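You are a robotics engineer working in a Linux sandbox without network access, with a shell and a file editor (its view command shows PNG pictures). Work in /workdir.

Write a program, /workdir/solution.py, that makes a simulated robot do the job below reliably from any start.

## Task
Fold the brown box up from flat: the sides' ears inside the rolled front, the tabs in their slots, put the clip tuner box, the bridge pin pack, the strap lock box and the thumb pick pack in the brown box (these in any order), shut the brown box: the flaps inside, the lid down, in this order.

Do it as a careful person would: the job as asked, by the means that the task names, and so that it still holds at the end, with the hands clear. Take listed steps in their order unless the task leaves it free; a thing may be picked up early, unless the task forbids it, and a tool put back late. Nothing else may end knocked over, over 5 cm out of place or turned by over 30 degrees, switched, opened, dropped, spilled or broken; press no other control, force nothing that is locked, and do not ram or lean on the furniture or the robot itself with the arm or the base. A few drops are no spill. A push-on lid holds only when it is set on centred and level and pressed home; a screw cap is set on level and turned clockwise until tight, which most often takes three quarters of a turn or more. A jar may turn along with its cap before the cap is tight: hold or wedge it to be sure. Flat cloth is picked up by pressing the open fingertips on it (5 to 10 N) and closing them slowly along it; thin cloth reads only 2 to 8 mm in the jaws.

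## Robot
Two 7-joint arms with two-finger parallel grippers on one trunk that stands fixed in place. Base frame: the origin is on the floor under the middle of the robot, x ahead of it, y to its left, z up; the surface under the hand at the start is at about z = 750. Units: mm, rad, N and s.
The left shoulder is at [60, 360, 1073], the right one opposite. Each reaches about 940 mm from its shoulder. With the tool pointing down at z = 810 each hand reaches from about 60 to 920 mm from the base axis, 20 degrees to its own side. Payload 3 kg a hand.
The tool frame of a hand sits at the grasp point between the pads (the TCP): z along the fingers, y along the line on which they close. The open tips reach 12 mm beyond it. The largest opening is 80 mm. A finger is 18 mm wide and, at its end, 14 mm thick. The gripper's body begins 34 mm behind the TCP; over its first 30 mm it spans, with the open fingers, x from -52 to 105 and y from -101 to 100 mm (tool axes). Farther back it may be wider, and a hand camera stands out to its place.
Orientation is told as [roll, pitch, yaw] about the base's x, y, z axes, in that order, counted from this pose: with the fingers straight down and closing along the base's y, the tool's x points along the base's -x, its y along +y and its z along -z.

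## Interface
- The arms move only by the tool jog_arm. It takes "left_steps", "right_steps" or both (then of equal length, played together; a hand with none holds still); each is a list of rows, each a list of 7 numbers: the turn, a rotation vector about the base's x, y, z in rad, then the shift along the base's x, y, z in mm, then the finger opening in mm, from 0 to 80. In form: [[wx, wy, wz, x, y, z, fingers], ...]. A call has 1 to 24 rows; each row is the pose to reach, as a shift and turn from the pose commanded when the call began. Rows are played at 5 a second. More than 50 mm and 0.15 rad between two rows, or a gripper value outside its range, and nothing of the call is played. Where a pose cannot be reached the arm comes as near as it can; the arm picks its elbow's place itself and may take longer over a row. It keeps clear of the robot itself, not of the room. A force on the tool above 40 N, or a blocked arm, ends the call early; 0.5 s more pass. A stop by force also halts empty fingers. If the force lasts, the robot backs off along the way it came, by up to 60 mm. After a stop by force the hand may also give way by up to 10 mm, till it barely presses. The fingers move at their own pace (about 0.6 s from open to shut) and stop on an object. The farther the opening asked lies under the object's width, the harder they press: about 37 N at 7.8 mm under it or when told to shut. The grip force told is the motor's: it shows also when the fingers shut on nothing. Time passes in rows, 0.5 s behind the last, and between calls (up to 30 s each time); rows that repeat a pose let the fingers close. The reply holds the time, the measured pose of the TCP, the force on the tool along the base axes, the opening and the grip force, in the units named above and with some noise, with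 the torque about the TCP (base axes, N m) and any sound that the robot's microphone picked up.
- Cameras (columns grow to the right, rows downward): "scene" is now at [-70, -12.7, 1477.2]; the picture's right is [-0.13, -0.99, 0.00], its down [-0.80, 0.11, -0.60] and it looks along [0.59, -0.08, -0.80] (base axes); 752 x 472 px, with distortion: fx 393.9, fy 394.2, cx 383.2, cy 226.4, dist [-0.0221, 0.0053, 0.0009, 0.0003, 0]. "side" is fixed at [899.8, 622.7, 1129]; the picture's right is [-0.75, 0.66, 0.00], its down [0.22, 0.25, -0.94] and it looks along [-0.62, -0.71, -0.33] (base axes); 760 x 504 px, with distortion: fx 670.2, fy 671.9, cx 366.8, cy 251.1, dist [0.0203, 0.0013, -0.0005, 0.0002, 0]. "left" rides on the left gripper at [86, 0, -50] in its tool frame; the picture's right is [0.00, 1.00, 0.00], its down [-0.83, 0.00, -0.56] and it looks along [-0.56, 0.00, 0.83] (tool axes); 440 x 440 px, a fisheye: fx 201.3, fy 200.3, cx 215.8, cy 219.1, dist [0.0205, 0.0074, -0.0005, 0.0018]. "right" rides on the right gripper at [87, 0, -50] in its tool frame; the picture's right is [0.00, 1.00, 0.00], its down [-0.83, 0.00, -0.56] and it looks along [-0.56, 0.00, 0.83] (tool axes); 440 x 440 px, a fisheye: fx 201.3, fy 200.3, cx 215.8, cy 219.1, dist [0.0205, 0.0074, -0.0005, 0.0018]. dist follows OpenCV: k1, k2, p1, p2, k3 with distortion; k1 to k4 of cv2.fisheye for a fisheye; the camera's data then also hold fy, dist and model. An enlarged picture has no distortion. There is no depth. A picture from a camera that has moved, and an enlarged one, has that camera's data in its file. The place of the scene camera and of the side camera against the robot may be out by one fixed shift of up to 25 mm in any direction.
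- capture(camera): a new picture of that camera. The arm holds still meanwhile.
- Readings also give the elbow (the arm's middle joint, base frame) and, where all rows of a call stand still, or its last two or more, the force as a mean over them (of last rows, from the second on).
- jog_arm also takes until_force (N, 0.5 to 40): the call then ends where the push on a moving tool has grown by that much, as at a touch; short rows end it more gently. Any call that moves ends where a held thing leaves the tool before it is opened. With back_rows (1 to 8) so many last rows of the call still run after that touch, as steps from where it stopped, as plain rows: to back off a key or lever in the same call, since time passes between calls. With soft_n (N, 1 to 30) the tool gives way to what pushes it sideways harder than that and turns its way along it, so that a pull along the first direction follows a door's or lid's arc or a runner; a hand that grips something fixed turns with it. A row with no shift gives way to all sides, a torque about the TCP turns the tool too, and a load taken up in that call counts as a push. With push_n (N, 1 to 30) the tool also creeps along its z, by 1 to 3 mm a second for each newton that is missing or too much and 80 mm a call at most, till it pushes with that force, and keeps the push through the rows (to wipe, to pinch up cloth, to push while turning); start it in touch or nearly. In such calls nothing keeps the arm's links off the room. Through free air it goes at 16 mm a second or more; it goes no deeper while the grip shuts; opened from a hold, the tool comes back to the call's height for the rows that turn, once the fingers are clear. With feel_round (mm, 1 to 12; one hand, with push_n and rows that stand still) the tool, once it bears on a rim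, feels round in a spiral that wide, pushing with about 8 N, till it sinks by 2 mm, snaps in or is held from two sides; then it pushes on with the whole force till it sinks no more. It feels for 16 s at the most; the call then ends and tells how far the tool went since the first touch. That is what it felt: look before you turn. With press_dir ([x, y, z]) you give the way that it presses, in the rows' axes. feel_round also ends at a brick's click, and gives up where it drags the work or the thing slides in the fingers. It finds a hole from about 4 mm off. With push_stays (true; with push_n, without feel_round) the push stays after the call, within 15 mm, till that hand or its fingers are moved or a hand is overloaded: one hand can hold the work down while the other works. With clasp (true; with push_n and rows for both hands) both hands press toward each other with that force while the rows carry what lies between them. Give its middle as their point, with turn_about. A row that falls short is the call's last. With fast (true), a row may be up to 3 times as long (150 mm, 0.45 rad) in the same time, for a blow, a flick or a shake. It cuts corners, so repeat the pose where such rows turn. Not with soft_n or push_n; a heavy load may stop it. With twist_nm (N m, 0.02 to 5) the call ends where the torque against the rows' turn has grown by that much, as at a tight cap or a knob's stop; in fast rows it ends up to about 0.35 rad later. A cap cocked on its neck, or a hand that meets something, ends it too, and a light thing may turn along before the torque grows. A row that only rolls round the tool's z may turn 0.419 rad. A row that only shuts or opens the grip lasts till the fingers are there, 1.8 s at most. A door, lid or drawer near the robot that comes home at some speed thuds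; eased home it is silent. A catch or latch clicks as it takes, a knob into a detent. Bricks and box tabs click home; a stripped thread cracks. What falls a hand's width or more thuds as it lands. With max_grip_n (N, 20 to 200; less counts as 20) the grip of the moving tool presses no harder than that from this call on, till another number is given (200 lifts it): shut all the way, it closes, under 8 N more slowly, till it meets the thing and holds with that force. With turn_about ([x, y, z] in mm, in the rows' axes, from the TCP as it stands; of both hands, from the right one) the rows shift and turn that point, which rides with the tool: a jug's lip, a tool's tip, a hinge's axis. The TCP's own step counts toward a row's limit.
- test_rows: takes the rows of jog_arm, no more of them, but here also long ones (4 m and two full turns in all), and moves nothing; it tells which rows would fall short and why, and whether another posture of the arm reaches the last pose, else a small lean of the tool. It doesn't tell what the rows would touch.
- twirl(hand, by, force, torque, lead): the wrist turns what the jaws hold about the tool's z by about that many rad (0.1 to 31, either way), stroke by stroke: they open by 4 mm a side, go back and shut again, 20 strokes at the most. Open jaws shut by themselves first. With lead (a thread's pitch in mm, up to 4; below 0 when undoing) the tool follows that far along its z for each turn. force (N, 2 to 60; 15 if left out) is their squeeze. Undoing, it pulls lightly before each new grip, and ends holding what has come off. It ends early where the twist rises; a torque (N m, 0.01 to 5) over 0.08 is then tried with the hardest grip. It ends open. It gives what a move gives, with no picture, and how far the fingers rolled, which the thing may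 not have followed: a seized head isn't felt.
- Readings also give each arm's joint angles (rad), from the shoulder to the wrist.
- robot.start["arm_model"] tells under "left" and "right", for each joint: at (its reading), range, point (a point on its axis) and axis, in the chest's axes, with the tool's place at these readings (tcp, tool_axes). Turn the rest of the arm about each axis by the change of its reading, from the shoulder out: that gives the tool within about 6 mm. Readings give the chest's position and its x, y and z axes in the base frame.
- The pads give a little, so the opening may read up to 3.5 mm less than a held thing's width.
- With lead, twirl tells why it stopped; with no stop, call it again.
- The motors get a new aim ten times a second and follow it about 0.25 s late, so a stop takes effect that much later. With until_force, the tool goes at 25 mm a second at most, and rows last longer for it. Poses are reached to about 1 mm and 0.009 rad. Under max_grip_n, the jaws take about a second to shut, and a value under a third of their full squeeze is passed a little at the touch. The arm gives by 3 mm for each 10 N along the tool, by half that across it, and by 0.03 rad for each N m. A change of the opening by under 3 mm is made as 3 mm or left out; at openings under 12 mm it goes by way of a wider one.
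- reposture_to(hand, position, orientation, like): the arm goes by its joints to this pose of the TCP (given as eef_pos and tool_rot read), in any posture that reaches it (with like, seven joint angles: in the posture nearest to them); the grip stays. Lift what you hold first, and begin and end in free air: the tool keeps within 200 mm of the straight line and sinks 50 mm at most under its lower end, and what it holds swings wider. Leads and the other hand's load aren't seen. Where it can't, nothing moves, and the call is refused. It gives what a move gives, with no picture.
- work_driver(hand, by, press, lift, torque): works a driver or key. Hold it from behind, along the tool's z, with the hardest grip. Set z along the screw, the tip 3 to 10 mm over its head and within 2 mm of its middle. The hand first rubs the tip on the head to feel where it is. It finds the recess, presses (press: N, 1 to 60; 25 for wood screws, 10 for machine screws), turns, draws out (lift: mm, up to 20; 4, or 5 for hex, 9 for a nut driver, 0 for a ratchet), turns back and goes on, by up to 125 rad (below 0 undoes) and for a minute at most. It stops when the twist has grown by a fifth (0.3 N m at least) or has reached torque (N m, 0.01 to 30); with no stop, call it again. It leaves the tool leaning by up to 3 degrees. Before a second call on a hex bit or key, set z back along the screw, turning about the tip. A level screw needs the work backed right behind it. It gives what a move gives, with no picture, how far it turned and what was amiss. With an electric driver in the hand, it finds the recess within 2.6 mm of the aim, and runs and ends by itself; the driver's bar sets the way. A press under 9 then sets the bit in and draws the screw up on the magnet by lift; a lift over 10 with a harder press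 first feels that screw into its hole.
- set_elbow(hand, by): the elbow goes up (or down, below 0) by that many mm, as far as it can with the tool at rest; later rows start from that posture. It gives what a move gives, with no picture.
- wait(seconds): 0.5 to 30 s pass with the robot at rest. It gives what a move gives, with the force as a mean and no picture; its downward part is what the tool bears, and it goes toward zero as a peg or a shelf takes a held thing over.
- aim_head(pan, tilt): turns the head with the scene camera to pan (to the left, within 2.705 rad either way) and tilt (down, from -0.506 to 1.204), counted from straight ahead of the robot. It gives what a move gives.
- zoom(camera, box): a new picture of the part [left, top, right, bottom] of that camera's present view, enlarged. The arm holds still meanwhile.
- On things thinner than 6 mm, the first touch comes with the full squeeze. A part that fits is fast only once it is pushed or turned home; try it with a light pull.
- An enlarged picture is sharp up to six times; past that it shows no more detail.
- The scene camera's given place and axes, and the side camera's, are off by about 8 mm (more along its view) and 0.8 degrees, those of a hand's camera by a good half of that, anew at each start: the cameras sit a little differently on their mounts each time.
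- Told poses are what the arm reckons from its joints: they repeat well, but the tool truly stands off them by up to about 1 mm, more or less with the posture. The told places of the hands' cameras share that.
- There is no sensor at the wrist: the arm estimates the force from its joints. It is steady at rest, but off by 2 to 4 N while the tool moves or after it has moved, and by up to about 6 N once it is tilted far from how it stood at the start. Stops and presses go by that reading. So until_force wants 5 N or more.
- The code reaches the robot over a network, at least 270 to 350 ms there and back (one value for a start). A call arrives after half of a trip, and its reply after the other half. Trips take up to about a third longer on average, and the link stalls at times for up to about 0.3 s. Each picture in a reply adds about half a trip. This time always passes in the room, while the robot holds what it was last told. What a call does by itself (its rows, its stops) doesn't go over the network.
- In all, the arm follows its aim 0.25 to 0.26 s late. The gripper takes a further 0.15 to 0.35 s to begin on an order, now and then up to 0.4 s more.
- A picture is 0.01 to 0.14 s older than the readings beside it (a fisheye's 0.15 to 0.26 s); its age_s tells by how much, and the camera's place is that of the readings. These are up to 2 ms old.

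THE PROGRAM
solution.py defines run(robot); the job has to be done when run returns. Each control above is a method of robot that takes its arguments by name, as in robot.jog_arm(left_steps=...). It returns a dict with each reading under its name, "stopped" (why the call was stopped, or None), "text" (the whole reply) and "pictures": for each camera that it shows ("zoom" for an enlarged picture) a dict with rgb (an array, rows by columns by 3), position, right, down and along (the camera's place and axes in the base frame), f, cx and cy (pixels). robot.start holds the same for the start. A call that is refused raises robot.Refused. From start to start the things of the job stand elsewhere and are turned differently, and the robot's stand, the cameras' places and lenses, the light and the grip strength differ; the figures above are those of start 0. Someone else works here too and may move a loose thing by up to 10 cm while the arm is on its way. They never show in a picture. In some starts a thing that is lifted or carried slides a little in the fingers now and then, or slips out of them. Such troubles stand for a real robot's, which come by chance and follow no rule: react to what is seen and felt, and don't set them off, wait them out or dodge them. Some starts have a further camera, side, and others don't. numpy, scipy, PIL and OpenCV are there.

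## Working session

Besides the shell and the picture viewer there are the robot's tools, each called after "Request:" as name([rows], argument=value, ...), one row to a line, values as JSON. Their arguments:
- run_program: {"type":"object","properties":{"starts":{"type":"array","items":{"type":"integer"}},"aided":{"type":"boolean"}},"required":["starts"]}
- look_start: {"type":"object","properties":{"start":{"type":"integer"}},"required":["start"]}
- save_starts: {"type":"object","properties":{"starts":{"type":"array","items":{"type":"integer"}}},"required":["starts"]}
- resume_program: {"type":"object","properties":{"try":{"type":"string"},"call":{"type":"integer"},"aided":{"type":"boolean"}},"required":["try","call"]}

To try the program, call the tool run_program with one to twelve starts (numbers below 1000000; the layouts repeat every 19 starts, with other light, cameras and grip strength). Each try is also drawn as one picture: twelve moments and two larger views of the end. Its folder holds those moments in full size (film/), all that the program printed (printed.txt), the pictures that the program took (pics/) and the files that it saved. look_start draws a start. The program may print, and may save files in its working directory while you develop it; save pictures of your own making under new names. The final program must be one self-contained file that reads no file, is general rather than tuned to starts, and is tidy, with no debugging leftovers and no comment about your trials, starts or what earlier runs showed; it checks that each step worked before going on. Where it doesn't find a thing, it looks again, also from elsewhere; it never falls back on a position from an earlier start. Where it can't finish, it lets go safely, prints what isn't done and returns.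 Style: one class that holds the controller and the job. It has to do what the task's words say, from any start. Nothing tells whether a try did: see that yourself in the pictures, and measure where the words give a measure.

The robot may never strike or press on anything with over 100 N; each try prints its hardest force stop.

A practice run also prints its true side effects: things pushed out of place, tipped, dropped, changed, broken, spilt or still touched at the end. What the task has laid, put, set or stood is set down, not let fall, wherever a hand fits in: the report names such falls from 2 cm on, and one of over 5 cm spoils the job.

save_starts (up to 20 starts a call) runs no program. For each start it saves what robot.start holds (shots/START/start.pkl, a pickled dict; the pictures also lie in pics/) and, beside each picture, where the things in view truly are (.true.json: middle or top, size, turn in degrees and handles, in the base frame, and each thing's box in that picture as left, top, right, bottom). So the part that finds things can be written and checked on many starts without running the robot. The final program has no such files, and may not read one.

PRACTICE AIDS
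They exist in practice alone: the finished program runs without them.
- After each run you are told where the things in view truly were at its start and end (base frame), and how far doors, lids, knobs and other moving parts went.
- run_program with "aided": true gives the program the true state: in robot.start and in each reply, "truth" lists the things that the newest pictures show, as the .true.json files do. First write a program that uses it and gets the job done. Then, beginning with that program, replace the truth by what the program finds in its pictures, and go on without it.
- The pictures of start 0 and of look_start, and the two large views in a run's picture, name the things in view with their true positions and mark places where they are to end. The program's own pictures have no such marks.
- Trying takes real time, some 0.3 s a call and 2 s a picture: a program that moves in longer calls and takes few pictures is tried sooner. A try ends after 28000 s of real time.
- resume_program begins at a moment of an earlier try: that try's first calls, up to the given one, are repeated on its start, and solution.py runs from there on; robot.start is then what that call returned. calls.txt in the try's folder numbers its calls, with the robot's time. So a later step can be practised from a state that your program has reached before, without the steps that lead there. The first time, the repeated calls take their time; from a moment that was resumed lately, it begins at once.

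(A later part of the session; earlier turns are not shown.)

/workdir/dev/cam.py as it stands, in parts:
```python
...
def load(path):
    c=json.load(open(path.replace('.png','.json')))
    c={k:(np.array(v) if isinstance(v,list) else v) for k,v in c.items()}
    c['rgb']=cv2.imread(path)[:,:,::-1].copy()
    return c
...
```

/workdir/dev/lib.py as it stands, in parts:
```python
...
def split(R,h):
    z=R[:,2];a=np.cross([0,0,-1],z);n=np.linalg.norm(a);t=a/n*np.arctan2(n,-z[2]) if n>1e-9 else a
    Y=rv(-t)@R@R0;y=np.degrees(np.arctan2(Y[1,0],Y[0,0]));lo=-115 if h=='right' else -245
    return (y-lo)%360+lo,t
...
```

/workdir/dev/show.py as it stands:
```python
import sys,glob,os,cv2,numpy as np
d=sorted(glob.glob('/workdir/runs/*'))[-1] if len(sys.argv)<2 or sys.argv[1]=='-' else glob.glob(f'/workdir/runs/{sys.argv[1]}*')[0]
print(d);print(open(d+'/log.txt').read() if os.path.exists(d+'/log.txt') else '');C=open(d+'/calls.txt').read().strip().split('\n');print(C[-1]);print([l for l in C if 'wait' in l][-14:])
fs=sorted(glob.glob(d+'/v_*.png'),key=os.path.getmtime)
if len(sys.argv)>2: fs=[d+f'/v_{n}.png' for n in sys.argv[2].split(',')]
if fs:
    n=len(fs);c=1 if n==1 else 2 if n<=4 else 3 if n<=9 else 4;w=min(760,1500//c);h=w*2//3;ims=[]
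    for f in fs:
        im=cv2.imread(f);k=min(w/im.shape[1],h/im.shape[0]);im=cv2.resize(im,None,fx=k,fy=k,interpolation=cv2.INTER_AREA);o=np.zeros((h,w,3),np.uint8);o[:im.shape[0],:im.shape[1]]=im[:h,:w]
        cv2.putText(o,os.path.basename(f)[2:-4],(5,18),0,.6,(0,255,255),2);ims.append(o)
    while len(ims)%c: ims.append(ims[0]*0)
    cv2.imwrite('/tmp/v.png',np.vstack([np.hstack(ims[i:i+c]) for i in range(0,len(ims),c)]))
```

```bash
cd /workdir/fin && python3 show.py 080 14 -p 'v_0[12]*' >/dev/null; python3 show.py 080 14 | cut -c1-220 | head -50; sed -n 1372,1377p ../runs/080_start14/solution.py; cat show.py
```

```text
== 080_start14
 21.0 at(142,-156,22.0) err(0.4,1.2,-0.1) q0.97 F2,1
  edge 265.1 -0.1 work(425,-76) 4
MARK #11 survey
  park bpp from(149,371,-16) to(178,446,-112) lean0
  spot bpp True 130 0.82 at(153,371,74) err(1.9,1.2,-1.0) 
 71.6 at(142,-155,22.0) moved(0,0,0.0) err(0.5,1.6,-0.1) q0.97 F3,2
  park tpp from(211,309,-14) to(295,387,-22) lean0
  spot tpp True 130 0.84 at(213,309,76) err(0.7,0.7,-0.5) 
 105.9 at(142,-155,22.0) moved(-0,0,0.0) err(0.5,1.8,-0.0) q0.97 F2,1
 122.9 at(111,-73,21.8) moved(2,-2,-0.3) err(0.2,0.9,-0.3) q0.98 F2,10
  contacts (-131.8, 120) (80.8, -162)
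 144.4 at(90,-78,0.8) moved(0,-1,0.8) err(0.0,0.9,-0.3) q0.93 F3,7 #56 bring the blank to the
 167.1 at(93,-79,0.8) moved(3,-1,0.1) err(-0.0,1.1,-0.2) ns=34 q0.94 F22,5 #66 near side 44
 187.4 at(155,-77,2.0) moved(-5,1,1.2) err(-0.1,1.7,-0.0) q0.97 F2,3 #76 push the blank back
  ! 204.1 tilt:1065 right hand out of reach, approached as far as the arm can: row 10 (row 10: the arm would meet the robot's body; short by 5.0 mm and 0.017 rad)
     l[85 29 17] w79.9 F[-2  2 15] q[-0.3  1.4  1.2  1.8 -1.2  1.2 -1.8] r[-38  60 116] w0.0 F[-4 -1  0] q[-0.4 -1.7  1.9  2.6  1.8  0.8  0.1]
 213.6 at(156,-78,2.0) moved(1,-1,-0.0) err(-0.2,1.2,-0.1) fs=15 q0.95 F17,4 #87 far side 16
 238.7 at(155,-78,2.0) moved(-1,0,0.0) err(0.2,2.2,-0.0) fs=50 q0.95 F5,18 #98 far side 50
 265.9 at(159,-78,2.6) moved(3,-1,0.6) err(-0.3,1.7,-0.4) fw=17/18 q0.96 F18,4 #110 far wing 18
 291.4 at(158,-79,2.6) moved(-1,-1,-0.1) err(-0.1,2.0,0.5) nw=18 q0.95 F35,3 #121 near wing 18
 330.8 at(163,-78,3.4) moved(5,1,0.8) err(-0.1,1.8,0.3) fw=87/87 nw=85 q0.87 F23,20 #138 near wing and
 369.1 at(165,-79,4.4) moved(3,-1,1.0) err(0.6,2.0,0.3) fs=81/81 ns=80 q0.87 F17,21 #155 near side and
 399.3 at(165,-80,4.4) moved(0,-1,0.0) err(0.6,1.4,0.4) ffe=84/80 nfe=83/83 q0.88 F21,2 #166 near front ea
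 427.6 at(165,-80,4.4) moved(-0,-0,0.0) err(0.6,1.3,0.4) fr=17/17 q0.87 F4,26 #179 front 18
  ! 456.0 latch:1183 stopped in row 6 (right hand): the held thing left the tool; the commanded pose is now the
     l[ 70 135 117] w30.0 F[-1  0 -2] q[-0.9  1.   1.3  2.3 -1.2  0.7 -0.2] r[  1 -73  28] w27.0 F[ 0 -2  0] q[-1.3 -0.9  2.   2.5  1.4  0.8 -0.5]
  ! 470.8 latch:1191 heard: click, click
 484.8 at(166,-46,4.8) moved(3,17,0.4) err(1.8,-0.1,0.8) fr=90/89 to=90/89 in=90/90 fs=90 ffe=90/90 ns=90 nfe=90/90 q0.87 F3,9 #204 roll the front in 90,9
 517.5 at(164,-46,5.3) moved(-2,0,0.5) err(0.9,0.1,0.2) fbe=85 nbe=85 q1.02 F4,2 #219 near back ear
 554.4 at(175,-81,0.6) moved(-0,0,0.6) err(1.0,1.4,0.6) fl=56/62 q0.94 F5,3 #237 flap 62
  spot ctb True 130 0.80 at(-11,-307,83) err(0.0,0.7,-3.0) 
  TROUBLE the clip tuner box has moved
     l[ 44 389 192] w79.5 F[ 0 -1 -1] q[-1.6  1.   1.7  2.5 -1.1  1.2 -0.7] r[ -62 -332   80] w79.9 F[-1 -1 -1] q[-1.5 -0.4  1.6  2.9  1.1  0.5 -2.3]
  shot 1 trouble fr=89 to=88 li=-1 fl=62 fw=87 nw=86 nfe=90 [-1. -1.  1.] -1.0
 568.0 at(175,-81,0.6) moved(0,-0,-0.0) err(1.1,1.0,0.5) q0.90 F3,2
  spot ctb True 130 0.82 at(-10,-304,85) err(1.0,2.7,-1.5) 
  spot ctb True 80 0.89 at(-23,-33,1) err(0.6,-1.5,-0.5) 
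 596.4 at(175,-81,0.6) moved(0,0,-0.0) err(1.1,1.0,0.5) q0.92 F3,3 #263 pack the clip tuner bo
  spot bpp True 130 0.83 at(-34,410,5) err(-1.3,-0.0,1.0) 
  spot ctb True 80 0.74 at(-24,-33,1) err(-0.4,-1.5,-0.5) 
  spot bpp True 80 0.76 at(38,-27,89) err(1.6,-1.0,0.0) 
 622.6 at(175,-81,0.6) moved(-0,0,0.0) err(0.7,1.5,0.5) q0.89 F3,2 #279 pack the bridge pin pa
  spot tpp True 130 0.82 at(101,393,89) err(1.7,-0.5,0.0) 
  spot ctb True 80 0.74 at(-22,-33,1) err(0.7,-1.0,-0.5) 
  spot bpp True 80 0.76 at(40,-27,89) err(2.7,-1.5,0.0) 
  spot tpp True 80 0.86 at(-33,39,88) err(1.2,2.0,-1.5) 
 652.3 at(175,-81,0.4) moved(0,-0,-0.2) err(0.9,1.3,0.3) q0.97 F3,3 #296 pack the thumb pick pa
  spot slb True 130 0.83 at(68,-332,169) err(1.5,-0.3,0.5) 
  spot ctb True 80 0.77 at(-24,-33,1) err(-0.6,-1.2,-0.5) 
        self.move({LEFT: [behind(first, -25)] + [behind(angle) for angle in arc(first, 120, 9)]})
        self.travel({LEFT: [opened(on_top(118, 30, 125), 0)]})
        self.move({LEFT: [on_top(118, 30, 125)] * 2})
        self.move({LEFT: [on_top(120, 33, 100), on_top(124, 33, 78), on_top(130, 33)]}, 20)
        self.move({RIGHT: [free, free, shifted(free, y=-22, z=38), shifted(free, y=-60, z=48),
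                           in_front(-170, 72, 17)]}, 35)
"""show.py RUN [start ...] [-t N] [-p pattern]: logs of a batch; montage of shots in /tmp/v.png"""
import sys,glob,os,re,cv2,numpy as np
a=sys.argv[1:];opt={}
for k in('-t','-p','-g'):
    if k in a: i=a.index(k);opt[k]=a[i+1];del a[i:i+2]
run=a[0] if a and a[0]!='-' else sorted(glob.glob('/workdir/runs/*'))[-1].split('/')[-1][:3]
ds=sorted(glob.glob(f'/workdir/runs/{int(run):03d}_*'),key=lambda d:int(d.split('start')[-1]))
if a[1:]: ds=[d for d in ds if d.split('start')[-1] in a[1:]]
fs=[]
for d in ds:
    C={}
    if os.path.exists(d+'/calls.txt'): C={l.split()[1]:l.split()[0] for l in open(d+'/calls.txt') if ' wait' in l}
    L=open(d+'/log.txt').read().rstrip().split('\n') if os.path.exists(d+'/log.txt') else []
    o=[]
    for l in L:
        if l.startswith('MARK'):
            t=l.split()[1];m=f" #{C.get(t,'?')} "+' '.join(l.split()[2:])[:22].replace('fold the ','')
            if o and o[-1].startswith('  look'): o[-1]+=m;continue
            l='MARK'+m
        o.append(l)
    if '-g' in opt: o=[l for l in o if re.search(opt['-g'],l)]
    print('==',d.split('/')[-1]);print('\n'.join(l.replace('  look ',' ') for l in o[-int(opt.get('-t',999)):]))
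    fs+=[f for f in sorted(glob.glob(d+'/v_*.jpg')) if re.search(opt.get('-p','.'),os.path.basename(f))]
if fs:
    fs=fs[:20];n=len(fs);c=1 if n==1 else 2 if n<=4 else 3 if n<=9 else 4;w=min(700,1400//c);h=w*2//3;ims=[]
    for f in fs:
        im=cv2.imread(f);k=min(w/im.shape[1],h/im.shape[0]);im=cv2.resize(im,None,fx=k,fy=k,interpolation=cv2.INTER_AREA);o=np.zeros((h,w,3),np.uint8);o[:im.shape[0],:im.shape[1]]=im[:h,:w]
        cv2.putText(o,f.split('start')[-1][:-4].replace('/v_',' '),(5,18),0,.55,(0,255,255),2);ims.append(o)
    while len(ims)%c: ims.append(ims[0]*0)
    cv2.imwrite('/tmp/v.png',np.vstack([np.hstack(ims[i:i+c]) for i in range(0,len(ims),c)]))
```

View /workdir/runs/080_start14/v_02trouble.jpg

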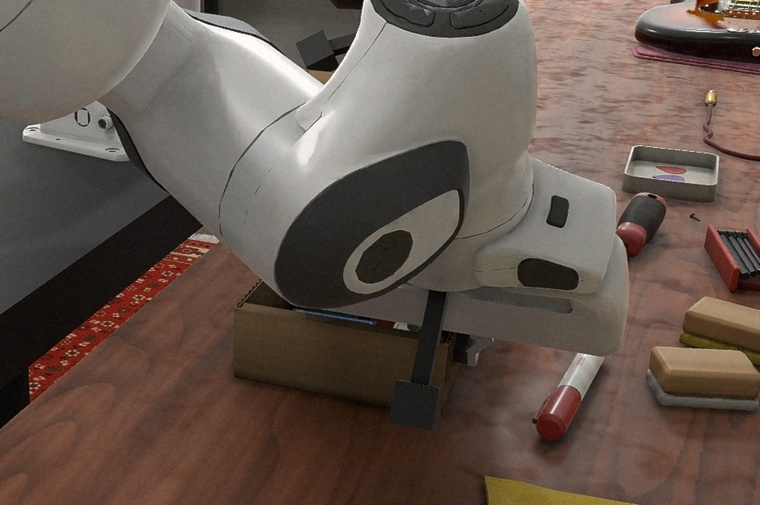

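```bash
cd /workdir/runs/080_start14; sed -n 312,345p calls.txt | cut -c1-120; ls pics | grep -v json | tail -24; cat /workdir/fin/x2.py
```

```text
312 681.7 s capture
313 683.7 s wait
314 689.3 s reposture_to
315 691.3 s jog_arm
316 692.5 s jog_arm
317 694.2 s jog_arm
318 695.6 s jog_arm
319 697.3 s jog_arm
320 703.0 s jog_arm
321 705.2 s jog_arm
322 707.3 s jog_arm
323 709.3 s jog_arm
324 711.9 s jog_arm
325 712.2 s capture
326 712.9 s capture
327 714.9 s wait
328 716.8 s jog_arm
329 718.1 s jog_arm
330 719.8 s jog_arm
331 723.2 s jog_arm
332 725.1 s jog_arm
333 726.3 s jog_arm
334 728.3 s jog_arm
335 728.7 s zoom
336 730.9 s jog_arm
337 732.6 s jog_arm
338 734.2 s jog_arm
339 736.3 s jog_arm
340 738.8 s jog_arm
341 740.3 s reposture_to
342 740.7 s capture
343 741.4 s capture
344 744.5 s jog_arm
345 745.9 s jog_arm
322_right.png
325_left.png
335_left.png
339_left.png
340_right.png
343_right.png
353_right.png
357_left.png
358_right.png
372_left.png
373_right.png
382_zoom.png
390_left.png
391_right.png
399_zoom.png
405_left.png
406_right.png
415_zoom.png
421_left.png
422_right.png
430_zoom.png
437_left.png
438_right.png
444_zoom.png
def rest(s, tag):
    s.shot(tag, (0, 150, 60), 200); t = s.T.get('lid')
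    if t and 'lid' in s.fresh:
        _, y, z = to_frame(s.box, t['centre']); _, y0, z0 = to_frame(s.box, s.T['brown box']['centre']); li = t['now']
        b = min(np.arange(-10, 100, .5), key=lambda b: np.hypot(91.7 + 50 * cos_sin(b)[0] + 86.5 * cos_sin(b + li)[0] - y + y0, 50 * cos_sin(b)[1] + 86.5 * cos_sin(b + li)[1] - z + z0))
        s.log('   back~', float(b), 'lid', float(li), *[f"{h[0]}F{np.round(rz(-s.box['yaw']) @ s.reading[h + '_ft_force']).astype(int)}" for h in HANDS])
Dev.rest = rest
def move(s, *a, **k):
    BoxPacker.move(s, *a, **k)
    if traceback.extract_stack()[-2].name in s.SHOTS: s.rest('m')
Dev.move = move
```

```bash
cd /workdir/runs/080_start14/pics; python3 -c "
import cv2,numpy as np
ims=[cv2.imread(f) for f in ('357_left.png','353_right.png','372_left.png','373_right.png')]
ims=[cv2.resize(i[40:340,70:370],None,fx=2.2,fy=2.2,interpolation=cv2.INTER_CUBIC) for i in ims]
cv2.imwrite('/tmp/v.png',np.vstack([np.hstack(ims[:2]),np.hstack(ims[2:])]))"
```

```text
(no output)
```

View /tmp/v.png

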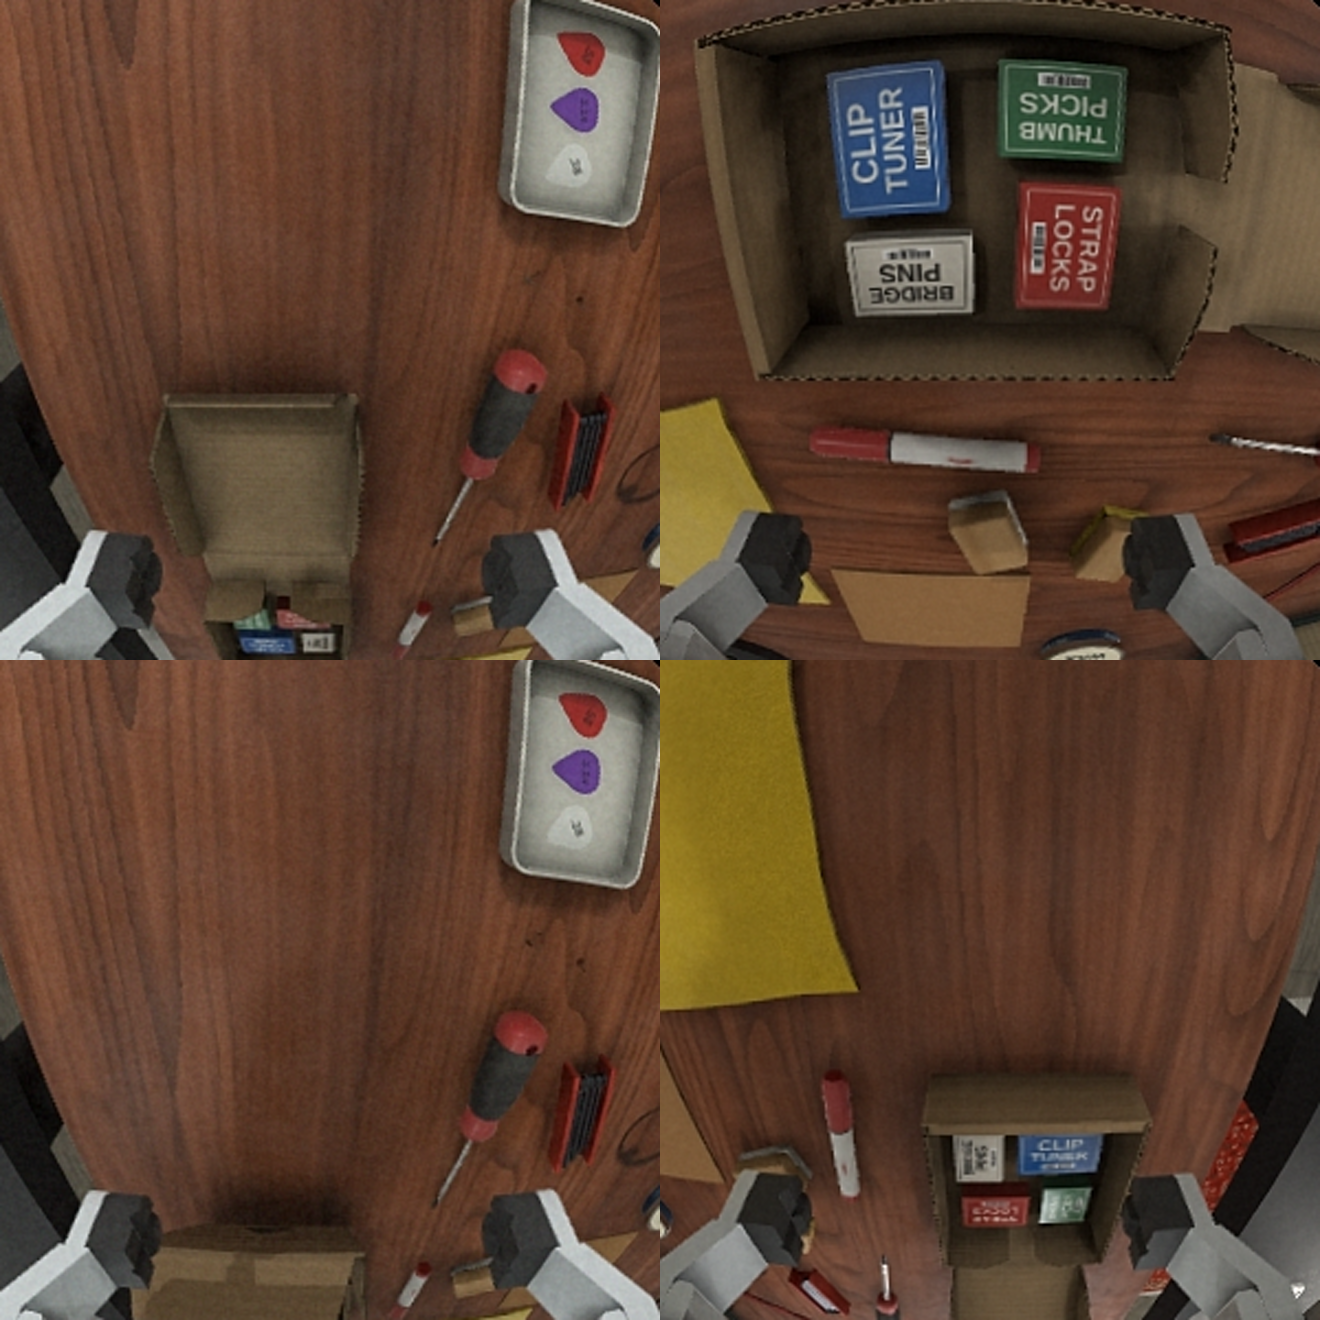

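```bash
cd /workdir/fin; cat > /tmp/a.py <<'E'
import pickle,glob
for d in sorted(glob.glob('/workdir/runs/0[678]*_start*')):
    try: L=pickle.load(open(d+'/looks.pkl','rb'))
    except Exception: continue
    o=[];last={}
    for i,l in enumerate(L):
        for n in('far back ear','near back ear','back','lid'):
            t=l['T'].get(n)
            if t and 'now' in t and abs(t['now'])>5 and last.get(n)!=round(t['now']): last[n]=round(t['now']);o.append(f"{i}:{''.join(w[0] for w in n.split())}={last[n]}")
    if o: print(d.split('/')[-1],*o)
E
python3 /tmp/a.py
```

```text
061_start1 12:nbe=-8
063_start1 15:fbe=85 15:nbe=80 19:fbe=82 20:l=10 21:l=41 22:l=46 23:l=45
063_start6 16:fbe=82 16:nbe=81 19:fbe=79 20:l=11 21:l=42 22:l=45 23:l=47
064_start1 4:fbe=90
065_start1 0:fbe=90 0:b=23 1:nbe=93 1:b=91 1:l=37 2:b=90 2:l=36 3:l=28
066_start1 0:l=6 1:fbe=90 1:nbe=89 1:b=88 1:l=61 2:nbe=90 2:b=90 2:l=91
067_start1 13:fbe=90 13:nbe=93 15:nbe=84 16:fbe=81 17:l=8 18:l=93 19:nbe=90 19:b=89
067_start2 18:fbe=90 18:nbe=93
072_start10 18:fbe=90 18:nbe=88 19:fbe=80 23:l=21 24:l=72 25:l=33 26:l=72 27:l=73
072_start17 19:fbe=90 19:nbe=92 20:nbe=84 21:fbe=84 25:l=92 26:nbe=90 26:b=90
072_start2 17:fbe=90 17:nbe=93 19:nbe=83 20:fbe=85 21:l=6 22:l=91 23:nbe=93 23:b=90
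072_start5 19:fbe=90 19:nbe=84 20:fbe=82 24:l=5 25:fbe=90 25:nbe=90 25:b=88 25:l=70 26:l=94
072_start6 15:fbe=90 15:nbe=93 17:nbe=83 18:fbe=80 19:l=23 20:l=36
076_start6 0:fbe=80 0:nbe=83 0:l=8 1:fbe=90 1:nbe=90 1:b=89 1:l=93
080_start13 16:fbe=90 16:nbe=93 17:nbe=82 20:fbe=84 22:l=93 23:nbe=90 23:b=89
080_start14 18:fbe=90 18:nbe=93 20:nbe=79 21:fbe=78 22:l=21 23:b=60 23:l=30 24:b=61 25:l=29 26:l=30
080_start35 17:fbe=90 17:nbe=93 19:fbe=79 21:nbe=86 22:l=10 23:l=94 24:nbe=90 24:b=88
080_start4 17:fbe=90 17:nbe=93 18:nbe=82 19:fbe=83 23:l=93 24:nbe=93 24:b=89
080_start7 19:fbe=90 19:nbe=93 20:nbe=83 21:fbe=84 25:l=93 26:nbe=90 26:b=89
```

```bash
cd /workdir/fin && python3 show.py 080 12 | cut -c1-260 | head -24; python3 show.py 080 18 | cut -c1-260; python3 show.py 080 9 | cut -c1-260 | head -30
```

```text
== 080_start12
 22.6 at(154,-62,22.0) err(-0.2,0.4,-0.2) q0.96 F2,1
  edge 265.9 -0.2 work(426,-74) 4
MARK #11 survey
  park slb from(-78,-255,13) to(-77,-260,-22) lean0
  spot slb True 130 0.86 at(-77,-256,13) err(-0.2,-0.3,-0.5) 
 69.9 at(154,-62,22.0) moved(-0,-0,0.0) err(-0.2,0.3,-0.2) q0.95 F2,3
  park ctb from(-148,-227,-29) to(-136,-247,-19) lean4
  spot ctb True 130 0.87 at(-148,-228,59) err(1.1,0.8,-1.0) 
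 103.2 at(154,-62,22.1) moved(0,0,0.0) err(-0.1,0.3,-0.1) q0.93 F2,2
  contacts (-131.8, 120) (133.3, -70)
  ! 112.7 skim:994 stopped in row 4 (right hand): the force on the tool passed its limit at 40 N (the reading
     l[-139  119   30] w0.0 F[ 0  0 -1] q[-0.2  0.8  1.1  2.5 -1.4  0.7  0.8] r[142 -71  30] w8.8 F[-1  1  2] q[-1.7 -0.9  2.2  2.   1.1  0.8 -2.1]
  TROUBLE stopped in row 4 (right hand): the force on the tool passed its limit at 40 N (t
     l[-139  119   30] w0.0 F[ 0  0 -1] q[-0.2  0.8  1.1  2.5 -1.4  0.7  0.8] r[142 -71  30] w8.8 F[-1  1  2] q[-1.7 -0.9  2.2  2.   1.1  0.8 -2.1]
  shot 1 trouble fr=-0 to=-0 ba=-0 fs=-0 ffe=-0 ns=-0 nw=0 nbe=0 [ 0. -0.  1.] 0.0
 120.7 at(154,-62,22.1) moved(-0,0,-0.0) err(-0.3,0.3,-0.2) q0.96 F2,3
  contacts (-131.8, 120) (133.3, -70)
  ! 130.8 skim:994 stopped in row 8 (right hand): the force on the tool passed its limit at 43 N (the reading
     l[-140  119   12] w0.0 F[1 1 0] q[-0.2  0.9  1.1  2.5 -1.5  0.7  0.9] r[147 -72  31] w0.0 F[1 0 0] q[-1.8 -0.9  2.3  2.   1.   0.8 -2.1]
  TROUBLE stopped in row 8 (right hand): the force on the tool passed its limit at 43 N (t
     l[-140  119   12] w0.0 F[1 1 0] q[-0.2  0.9  1.1  2.5 -1.5  0.7  0.9] r[147 -72  31] w0.0 F[1 0 0] q[-1.8 -0.9  2.3  2.   1.   0.8 -2.1]
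  shot 2 trouble fr=-0 to=-0 ba=-0 fs=-0 ffe=-0 ns=-0 nw=0 nbe=0 [ 0. -0.  1.] 0.0
 140.3 at(154,-62,22.0) moved(0,0,-0.0) err(-0.0,0.4,-0.2) q0.95 F2,2
== 080_start18
 20.5 at(125,-225,-5.5) err(0.3,1.7,0.2) q0.97 F1,2
  edge 266.5 -0.3 work(426,-84) 4
MARK #11 survey
  park bpp from(-81,472,7) to(-58,548,-84) lean0
  spot bpp True 130 0.80 at(-82,473,94) err(1.2,0.2,-1.5) 
 74.3 at(125,-225,-5.5) moved(-0,-0,-0.0) err(0.0,1.6,0.2) q0.97 F2,2
  park tpp from(74,462,-24) to(93,543,6) lean0
  spot tpp True 130 0.83 at(74,463,66) err(1.6,0.3,-2.0) 
 108.3 at(125,-225,-5.5) moved(-0,0,0.0) err(0.0,1.8,0.2) q0.97 F3,2
  park ctb from(-23,-260,6) to(1,-270,-18) lean4
  spot ctb True 130 0.83 at(-19,-260,94) err(1.7,2.0,-1.5) 
 141.0 at(125,-225,-5.5) moved(-0,0,-0.0) err(-0.0,2.0,0.2) q0.97 F2,2
 160.5 at(139,-87,-5.8) moved(1,-1,-0.3) err(-0.6,0.7,-0.0) q0.97 F1,6
  contacts (71.3, 336) (80.8, -162)
 181.3 at(93,-88,-0.4) moved(3,-3,-0.4) err(-0.3,1.4,-0.7) q0.96 F8,11 #74 bring the blank to the
 206.0 at(94,-87,-0.4) moved(2,0,-0.0) err(0.4,1.8,-0.7) ns=36 q0.96 F18,6 #84 near side 44
  ! 219.0 push_back:1036 right hand out of reach, approached as far as the arm can: row 6 (row 6: the arm would meet the robot's body; short by 11.0 mm and 0.0 rad)
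     l[ 36 390 193] w79.9 F[-1 -1 -2] q[-1.8  1.   1.9  2.8 -1.1  1.2 -0.6] r[-84  70  28] w79.6 F[-1  1 -2] q[-0.4 -1.7  1.8  2.6  1.9  1.5  0.2]
  ! 220.0 go_home:762 right hand out of reach, approached as far as the arm can: row 1 (row 1: the arm would meet the robot's body; short by 66.0 mm and 0.0 rad)
     l[-30 390 193] w79.9 F[-1 -1 -2] q[-1.8  1.   1.9  2.8 -1.1  1.2 -0.6] r[-150   70   33] w79.6 F[ 0  0 -2] q[-0.4 -1.7  1.8  2.6  1.8  1.5  0.2]
  ! 223.0 let_go:791 right hand out of reach, approached as far as the arm can: row 4 (row 4: the arm would meet the robot's body; short by 8.0 mm and 0.0 rad)
     l[ 37 390 192] w79.9 F[-2  0 -2] q[-1.6  0.9  1.8  2.6 -1.   1.1 -0.7] r[-152   70   59] w79.6 F[ 0 -2 -1] q[-0.4 -1.7  1.7  2.6  1.8  1.5  0.2]
  ! 225.7 go_home:762 right hand out of reach, approached as far as the arm can: row 1 (row 1: the arm would meet the robot's body; short by 41.0 mm and 0.0 rad)
     l[ 38 390 237] w79.9 F[-1 -1  1] q[-1.7  0.9  1.9  2.5 -1.   1.2 -0.7] r[-152   70   59] w79.6 F[ 0 -1 -1] q[-0.4 -1.7  1.7  2.6  1.8  1.5  0.2]
  ! 228.2 let_go:791 right hand out of reach, approached as far as the arm can: row 2 (row 2: the arm would meet the robot's body; short by 11.0 mm and 0.0 rad)
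     l[ 38 390 192] w79.9 F[-1 -1  0] q[-1.6  0.9  1.8  2.6 -1.   1.1 -0.7] r[-152   70   59] w79.6 F[ 0 -1 -1] q[-0.4 -1.7  1.7  2.6  1.8  1.5  0.2]
  ! 231.1 go_home:762 right hand out of reach, approached as far as the arm can: row 1 (row 1: the arm would meet the robot's body; short by 41.0 mm and 0.0 rad)
     l[ 37 390 237] w79.9 F[-1 -1  0] q[-1.7  0.9  1.9  2.5 -0.9  1.2 -0.7] r[-152   70   59] w79.6 F[ 0 -1 -1] q[-0.4 -1.7  1.7  2.6  1.8  1.5  0.2]
  shot 1 end fr=-0 ba=-0 li=0 fl=0 fs=0 fbe=0 ns=43 nw=0 nfe=0 nbe=0 [-34.  -0.   2.] 2.0
END 232.4 69
== 080_start9
 18.3 at(136,-53,-10.5) err(0.9,0.3,0.4) q0.97 F2,2
  edge 467.1 -0.1 work(567,-49) 4
MARK #11 survey
  contacts (71.3, 336) (80.8, -162)
 55.2 at(93,-53,-0.3) moved(3,-4,-0.3) err(1.2,0.0,-0.4) q0.95 F7,7 #23 bring the blank to the
 78.8 at(97,-53,0.1) moved(4,0,0.4) err(1.0,0.3,0.0) ns=41 q0.98 F16,6 #33 near side 44 #34 push the blank back
 104.3 at(98,-52,-0.2) moved(1,0,-0.4) err(2.3,0.6,-0.4) fs=16/16 q0.77 F17,5 #45 far side 16
 127.8 at(97,-52,-0.0) moved(-1,0,0.2) err(1.0,0.9,-0.2) fs=48/48 q0.96 F6,20 #56 far side 50
 152.2 at(101,-54,0.9) moved(4,-2,1.0) err(1.0,0.6,-0.2) fw=18/17 q0.96 F19,5 #67 far wing 18
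  ! 162.1 enter:749 right hand out of reach, approached as far as the arm can: row 8 (row 8: the arm is stretched; short by 14.0 mm and 0.052 rad)
     l[-103  390  140] w59.9 F[1 0 0] q[-1.7  0.6  1.6  2.7 -0.9  0.8  0.7] r[129  51  85] w0.0 F[-1  1  1] q[-2.5 -1.4  2.3  0.5  1.   1.8  0.3]
  TROUBLE out of reach
     l[-103  390  140] w59.9 F[1 0 0] q[-1.7  0.6  1.6  2.7 -0.9  0.8  0.7] r[129  51  85] w0.0 F[-1  1  1] q[-2.5 -1.4  2.3  0.5  1.   1.8  0.3]
  shot 1 trouble ba=1 fl=0 fs=48 fw=17 ffe=0 fbe=1 nw=0 [-1. -1.  1.] 0.0
  ! 164.1 let_go:791 right hand out of reach, approached as far as the arm can: row 2 (row 2: the arm is stretched; short by 8.0 mm and 0.0 rad)
     l[-103  390  140] w59.9 F[1 0 0] q[-1.7  0.6  1.6  2.7 -0.9  0.8  0.7] r[130  50  92] w0.0 F[-1  0 -1] q[-2.5 -1.4  2.3  0.4  0.9  1.8  0.3]
 173.6 at(101,-54,0.9) moved(-0,-0,-0.0) err(0.8,0.6,-0.2) nw=-0 q0.95 F2,2
  ! 181.7 enter:749 right hand out of reach, approached as far as the arm can: row 8 (row 8: the arm is stretched; short by 14.0 mm and 0.052 rad)
     l[-103  390  140] w59.9 F[0 0 1] q[-1.7  0.6  1.6  2.7 -1.   0.8  0.7] r[129  50  86] w0.0 F[-2  1  1] q[-2.4 -1.5  1.9  0.5  1.4  1.9  0.3]
  TROUBLE out of reach
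     l[-103  390  140] w59.9 F[0 0 1] q[-1.7  0.6  1.6  2.7 -1.   0.8  0.7] r[129  50  86] w0.0 F[-2  1  1] q[-2.4 -1.5  1.9  0.5  1.4  1.9  0.3]
  shot 2 trouble ba=1 fl=0 fs=48 fw=17 ffe=0 fbe=1 nw=0 [-1. -1.  1.] 0.0
  ! 183.5 let_go:791 right hand out of reach, approached as far as the arm can: row 2 (row 2: the arm is stretched; short by 8.0 mm and 0.0 rad)
     l[-103  390  140] w59.9 F[-1  0  1] q[-1.7  0.6  1.6  2.7 -1.   0.8  0.7] r[129  51  89] w0.0 F[-1  1 -1] q[-2.5 -1.5  1.9  0.4  1.3  1.9  0.3]
 191.7 at(101,-54,0.9) moved(0,0,0.0) err(1.1,0.7,-0.2) nw=1 q0.97 F1,2
  ! 200.7 enter:749 right hand out of reach, approached as far as the arm can: row 8 (row 8: the arm is stretched; short by 14.0 mm and 0.035 rad)
     l[-104  390  140] w59.9 F[2 0 0] q[-1.7  0.6  1.6  2.7 -1.   0.8  0.8] r[129  51  85] w0.0 F[ 0 -1  0] q[-2.5 -1.4  2.2  0.4  1.   1.8  0.3]
  TROUBLE out of reach
     l[-104  390  140] w59.9 F[2 0 0] q[-1.7  0.6  1.6  2.7 -1.   0.8  0.8] r[129  51  85] w0.0 F[ 0 -1  0] q[-2.5 -1.4  2.2  0.4  1.   1.8  0.3]
```

```bash
cd /workdir/fin && cat ksim.py krec.py probe.py pshow.py
```

```text
"""offline kinematic run of the job: joint margins and arm-arm clearance per step"""
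import pickle,glob,json,sys,traceback,importlib
import numpy as np,cv2
import P
from P import *
S0=pickle.load(open('/workdir/shots/0/start.pkl','rb'))
EDGE={0:317,1:368,2:314,3:305,4:262,5:217,6:317,7:254,8:358,9:437,10:224,11:311,12:236,13:287,14:263,15:354,17:212,18:231}
class Arm:
    def __init__(s,h):
        s.h=h;m=S0['arm_model'][h];s.rng=np.array(m['range']);g=-1 if h==LEFT else 1;y=SHOULDER[h][1]
        s.pt=vec((60,y,1073),(60,y,1073),(60,y,1389),(142.5,y,1389),(60,y,1773),(60,y,1773),(-28,y,1880));s.ax=vec((0,0,g),(0,1,0),(0,0,g),(0,1,0),(0,0,g),(0,1,0),(0,0,g));s.tcp=vec(-28,y,1980)
        # capsules: link index (after which joint), ends in the zero pose, radius
        C=[(2,(60,0,1169),(60,0,1319),60),(3,(142,-60,1389),(142,60,1389),60),(4,(60,0,1463),(60,0,1563),60),(4,(60,70,1573),(60,90,1713),28),(5,(60,-10,1773),(60,80,1773),50),
           (6,(-28,0,1720),(-28,0,1860),44),(6,(-28,-75,1915),(-28,75,1915),30),(6,(20,0,1905),(70,0,1915),18),(0,(60,0,750),(60,0,1073),70),(1,(60,-60,1073),(60,60,1073),60)]
        s.caps=[(k,np.linspace(vec(*a),vec(*b),5)+(0,y,0),r) for k,a,b,r in C];s.rad=np.repeat([c[2] for c in s.caps],5)
    def fk(s,q,full=False):
        R=np.eye(3);t=np.zeros(3);O=[];Z=[];F=[]
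        for k in range(7):
            O.append(R@s.pt[k]+t);Z.append(R@s.ax[k]);Q=cv2.Rodrigues(s.ax[k]*q[k])[0];t=t+R@(s.pt[k]-Q@s.pt[k]);R=R@Q;F.append((R,t))
        if full: return np.vstack([p@F[k][0].T+F[k][1] for k,p,r in s.caps]),O[3]
        p=R@s.tcp+t;O=np.array(O);Z=np.array(Z);d=(p-O)/300
        return p,R,np.vstack([Z[:,1]*d[:,2]-Z[:,2]*d[:,1],Z[:,2]*d[:,0]-Z[:,0]*d[:,2],Z[:,0]*d[:,1]-Z[:,1]*d[:,0],Z.T])
    def ik(s,q,p,R,n=40,like=None):
        q=np.array(q,float)
        for i in range(n):
            a,Q,J=s.fk(q);e=np.r_[(p-a)/300,cv2.Rodrigues(R@Q.T)[0][:,0]];k=np.linalg.norm(e)
            if k<2e-3 and like is None: break
            for _ in range(2):
                H=J.T@np.linalg.inv(J@J.T+1e-3*np.eye(6));d=H@(e*min(1,.12/(k+1e-9)))
                if like is not None and i<n-8: d+=.3*(np.eye(7)-H@J)@(like-q)
                hit=(q+d<s.rng[:,0])|(q+d>s.rng[:,1])
                if not hit.any(): break
                J=J*~hit
            q=np.clip(q+d,*s.rng.T)
        return q,k
ARM={h:Arm(h) for h in HANDS}
def clearance(q):
    a,b=(ARM[h].fk(q[h],True)[0] for h in HANDS);D=np.linalg.norm(a[:,None]-b[None],axis=2)-ARM[LEFT].rad[:,None]-ARM[RIGHT].rad[None]
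    return D.min()
def own(h,q):
    a=ARM[h].fk(q,True)[0];r=ARM[h].rad;return (np.linalg.norm(a[20:40,None]-a[None,40:],axis=2)-r[20:40,None]-r[None,40:]).min()
class Fake:
    class Refused(Exception): pass
    def __init__(s,S):
        s.q={h:np.array(S[h+'_joint angles']) for h in HANDS};s.cmd={h:ARM[h].fk(s.q[h])[:2] for h in HANDS};s.w={h:80 for h in HANDS};s.t=0;s.start=s.reply();s.stat={};s.tag='start';s.nrep=0
    def reply(s):
        r={'stopped':None,'text':'','heard':'click, click' if 'roll' in getattr(s,'tag','') else ''}
        for h in HANDS:
            p,R=s.cmd[h];r.update({h+'_eef_pos':list(p),h+'_tool_rot':list(Rotation.from_matrix(R@DOWN).as_euler('xyz')),h+'_width':s.w[h],h+'_grasp_force':0,h+'_joint angles':list(s.q[h]),h+'_elbow':list(ARM[h].fk(s.q[h],True)[1])})
        return r
    def note(s,err):
        d=s.stat.setdefault(s.tag,{'arms':(999,),'l':(9,),'r':(9,),'own':(999,),'err':(0,),'sing':(9,)});ln=[f.name[:8]+str(f.lineno) for f in traceback.extract_stack() if f.filename.endswith('P.py') and f.name not in('play','move','travel')][-1]
        d['arms']=min(d['arms'],(round(clearance(s.q)),ln))
        for h in HANDS:
            m=np.minimum(s.q[h]-ARM[h].rng[:,0],ARM[h].rng[:,1]-s.q[h]);d[h[0]]=min(d[h[0]],(round(m.min(),2),int(m.argmin()+1),ln));d['own']=min(d['own'],(round(own(h,s.q[h])),h[0],ln));d['sing']=min(d['sing'],(round(s.q[h][5],2),h[0],ln))
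        d['err']=max(d['err'],(round(err*300),ln))
    def jog_arm(s,**k):
        c=dict(s.cmd);rows={h:k[h+'_steps'] for h in HANDS if h+'_steps' in k};n=len(list(rows.values())[0]);s.t+=.85+.2*n;assert n<=24
        last={h:np.zeros(7) for h in rows}
        for i in range(n):
            e=0;moved=False
            for h in rows:
                r=np.array(rows[h][i]);f=3 if k.get('fast') else 1
                assert np.linalg.norm((r-last[h])[3:6])<=50*f and np.linalg.norm(rotvec(rot(r[:3])@rot(last[h][:3]).T))<=.15*f and 0<=r[6]<=80
                moved|=np.abs(r-last[h])[:6].max()>1e-6;last[h]=r
                s.cmd[h]=c[h][0]+r[3:6],rot(r[:3])@c[h][1];s.w[h]=r[6];s.q[h],x=ARM[h].ik(s.q[h],*s.cmd[h]);e=max(e,x)
            if moved: s.note(e)
        return s.reply()
    def reposture_to(s,hand,position,orientation,like):
        s.cmd[hand]=vec(*position),Rotation.from_euler('xyz',orientation).as_matrix()@DOWN;s.q[hand],e=ARM[hand].ik(like,*s.cmd[hand],60,np.array(like));s.t+=4;s.nrep+=1;s.note(e);return s.reply()
class Dry(BoxPacker):
    def __init__(s,n):
        s.S=pickle.load(open(f'/workdir/shots/{n}/start.pkl','rb'));super().__init__(Fake(s.S));s.n=n;s.fw=None
    def survey(s):
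        n=s.n;T={t['name']:t for f in glob.glob(f'/workdir/shots/{n}/pics/*.true.json') for t in json.load(open(f))['things']};f=lambda t:dict(x=t['centre'][0],y=t['centre'][1],yaw=t['yaw'])
        s.box=f(T['brown box']);s.edge=dict(x=EDGE[n],y=s.box['y'],yaw=0) if n in EDGE else frame_at(dict(x=0,y=0,yaw=-44.5),278,398)
        s.true={g:f(T[g]) for g in GOODS};s.goods=dict(s.true);s.work=work_place(s.box,s.edge);s.go_home()
        v=s.scene=make_view('scene',s.S['pictures']['scene']);f=fit_box([v],search_box([v],s.box,30,3),['x','y','yaw'])[0];v['position']=v['position']+(s.box['x']-f['x'],s.box['y']-f['y'],0)
        ys=np.arange(-200,-700,-4);w=sample(v['wood'],project(v,grid(s.edge,np.arange(20,280,10),ys))).mean(1);s.end=ys[np.argmax(w<.1)] if (w<.1).any() else -700;s.end=-350 if n==16 else s.end;s.notes=[]
    def look(s,e): s.box.update(e);s.robot.t+=2.5
    def view(s,h): s.robot.t+=.6
    def spot(s,name,*a): s.goods[name]=s.true[name];return True
    def width(s,h): return getattr(s,'fw',None) or 3
    def height(s,h): return max(.5,super().height(h))
    def free(s,p,*also):
        e=to_frame(s.edge,p);ok=(e[...,0]>2)&(e[...,0]<300)&(e[...,1]>s.end)
        for n,g in s.true.items(): ok&=np.any(np.abs(to_frame(g,p))[...,:2]>vec(*GOODS[n][0][:2])/2+6,-1)
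        ok|=(e[...,0]>=300)&(sample(s.scene['wood']+s.scene['card']+s.scene['cloth']*len(also),project(s.scene,p))>.6)
        return ok.mean()
    def lower(s,hand,grip,*a): s.fw=grip['across'];super().lower(hand,grip,*a);return True
    def carry(s,name,grip,target,floor=0):
        if not floor: s.notes.append(name[:5]+'(%.0f,%.0f)>'%place_in(s.edge,grip)[:2]+'(%.0f,%.0f)'%place_in(s.edge,target)[:2]+'L%.0f'%grip['lean'])
        tag=s.robot.tag;s.robot.tag=tag if floor else 'park';h=super().carry(name,grip,target,floor);s.fw=None;s.true[name]=s.goods[name];s.go_home() if not floor else 0;s.robot.tag=tag;return h
    def push_sideways(s): s.notes.append('C%d,%d'%tuple(c[1]*1 for c in s.contacts().values())+''.join('+-'[int(c[0]<0)] for c in s.contacts().values()));super().push_sideways()
    def achieve(s,what,done,step,expected=None,attempts=3):
        if 'clear' in what:
            for _ in range(8):
                if done(): return
                try: step()
                except RuntimeError as e: s.notes.append('FAIL '+s.blocking()[0][:5]+'(%.0f,%.0f)'%place_in(s.edge,s.goods[s.blocking()[0]])[:2]);raise KeyError
            s.notes.append('LOOP');raise KeyError
        s.robot.tag=('pack' if 'pack' in what else what.replace('fold the ','').replace('the ','')[:14])+str(list((expected or {'':''}).values())[0]);super().achieve(what,done,step,expected,attempts)
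def one(n,verbose=False):
    j=Dry(n);o=[]
    with suppress(KeyError): j.run()
    for tag,d in j.robot.stat.items():
        if tag=='start': continue
        bad={k:v for k,v in d.items() if verbose or {'arms':v[0]<ARMS,'l':v[0]<.04,'r':v[0]<.04,'own':v[0]<25,'err':v[0]>2,'sing':v[0]<.05}[k]}
        if bad: o.append(tag+': '+' '.join(k+'='+','.join(map(str,v)) for k,v in bad.items()))
    return f"{n} work({j.work['x']:.0f},{j.work['y']:.0f}) t={j.robot.t:.0f} end={j.end} "+' '.join(j.notes)+''.join('\n     '+x for x in o)
ARMS=13
if __name__=='__main__':
    import multiprocessing as mp
    v='-v' in sys.argv;L=[int(a) for a in sys.argv[1:] if a!='-v'] or range(19)
    with mp.Pool(2) as p:
        for r in p.imap(partial(one,verbose=v),L): print(r,flush=True)
"""records the paths of dry runs as test_rows segments"""
import ksim
from ksim import *
class Rec(Fake):
    def __init__(s,S): s.path=[];super().__init__(S)
    def note(s,e): s.path.append((s.tag,[s.cmd[h] for h in HANDS]))
ksim.Fake=Rec
def thin(P,n=23):
    X=np.array([np.concatenate([np.r_[p,(R*150).ravel()] for p,R in row]) for row in P]);keep=[0,len(P)-1]
    while len(keep)<min(n+1,len(P)):
        best=(0,0)
        for a,b in zip(keep,keep[1:]):
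            if b-a<2: continue
            d=X[b]-X[a];Y=X[a+1:b]-X[a];t=np.clip(Y@d/(d@d+1e-9),0,1);e=np.linalg.norm(Y-t[:,None]*d,axis=1);best=max(best,(e.max(),a+1+e.argmax()))
        if best[0]<1: break
        keep=sorted(keep+[best[1]])
    return [P[k] for k in keep[:-1]]
class D(Dry):
    segs=None
    def go_home(s):
        r=s.robot;n=len(r.path);tag=r.tag;super().go_home()
        if s.segs is None: s.segs=[]
        elif len(r.path)>4: s.segs.append((tag,s.posture[RIGHT] is ELBOW_OUT,dict(s.box),thin([s.first]+[p for _,p in r.path])))
        r.path=[];s.first=[r.cmd[h] for h in HANDS]
    def latch(s): super().latch();s.box.update(frame_at(s.box,8,16))
def one(n):
    j=D(n)
    with suppress(KeyError): j.run()
    return n,j.segs
if __name__=='__main__':
    import multiprocessing as mp
    with mp.Pool(2) as p: R=dict(p.map(one,[int(a) for a in sys.argv[1:]] or range(19),1))
    pickle.dump(R,open('/tmp/segs.pkl','wb'));print({n:len(s) for n,s in R.items()})

def probe(s):
    import re
    R = pickle.load(open('/tmp/segs.pkl', 'rb')); s.box = dict(x=440, y=-60, yaw=0); s.edge = dict(x=280, y=-60, yaw=0); out = {}
    for elbow in (False, True):
        s.posture[RIGHT] = ELBOW_OUT if elbow else POSTURE[RIGHT]; s.go_home()
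        for n, segs in R.items():
            for k, (tag, e, box, rows) in enumerate(segs):
                if e != elbow or not re.search(ONLY, tag): continue
                for name, (dx, dy, yaw) in VARIANTS.items():
                    if name != '0' and re.search('park|pack|bring|start', tag) or elbow and yaw > 0 and 0: continue
                    if re.search('flap|lid|near side44|push', tag): yaw = yaw / 3
                    new = frame_at(box, dx, dy, yaw); kw = {}
                    for i, hand in enumerate(HANDS):
                        place, axes, _ = s.aims[hand]; P = [in_base(new, in_frame(box, (*row[i], 40))) for row in rows]
                        kw[hand + '_steps'] = [vec(*rotvec(a @ axes.T), *(p - place), w).tolist() for p, a, w in P]
                    try: t = s.robot.r.test_rows(**kw)['text']
                    except s.robot.Refused as x: t = 'REFUSED ' + str(x)
                    out[n, k, tag, name] = t, [[in_frame(box, (*row[i], 0)) for i in (0, 1)] for row in rows]
    pickle.dump(out, open('/tmp/probe.pkl', 'wb'))
    raise SystemExit
Dev.fold_up = probe
ONLY = '.'
VARIANTS = {'0': (0, 0, 0), '+': (0, 40, 5), '-': (0, -40, 5)}
import pickle,re,sys,numpy as np
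O=pickle.load(open('/tmp/probe.pkl','rb'));G={}
for (n,k,tag,v),(t,rows) in O.items():
    if 'every row' in t: continue
    if 'REFUSED' in t: G.setdefault((tag,'REF',t[8:60]),[]).append(f'{n}{v}');continue
    for m in re.finditer(r'(left|right) hand would fall short: row ([\d, ]+)[^(]*\(row (\d+): ([^;]*); short by ([\d.]+) mm and ([\d.]+) rad',t):
        h,rs,r,why,mm,rad=m.groups();p=rows[int(r)-1][h=='right'][0]
        if float(mm)<3 and float(rad)<.03: continue
        G.setdefault((tag,h[0],why[-22:]),[]).append(f"{n}{v.strip('0')}:{float(mm):.0f}@({p[0]:.0f},{p[1]:.0f},{p[2]:.0f})x{len(rs.split(','))}")
print(len(O),'tests')
for k,v in sorted(G.items()): print(*k,'|',*v[:int(sys.argv[1]) if sys.argv[1:] else 9],f'[{len(v)}]')
```

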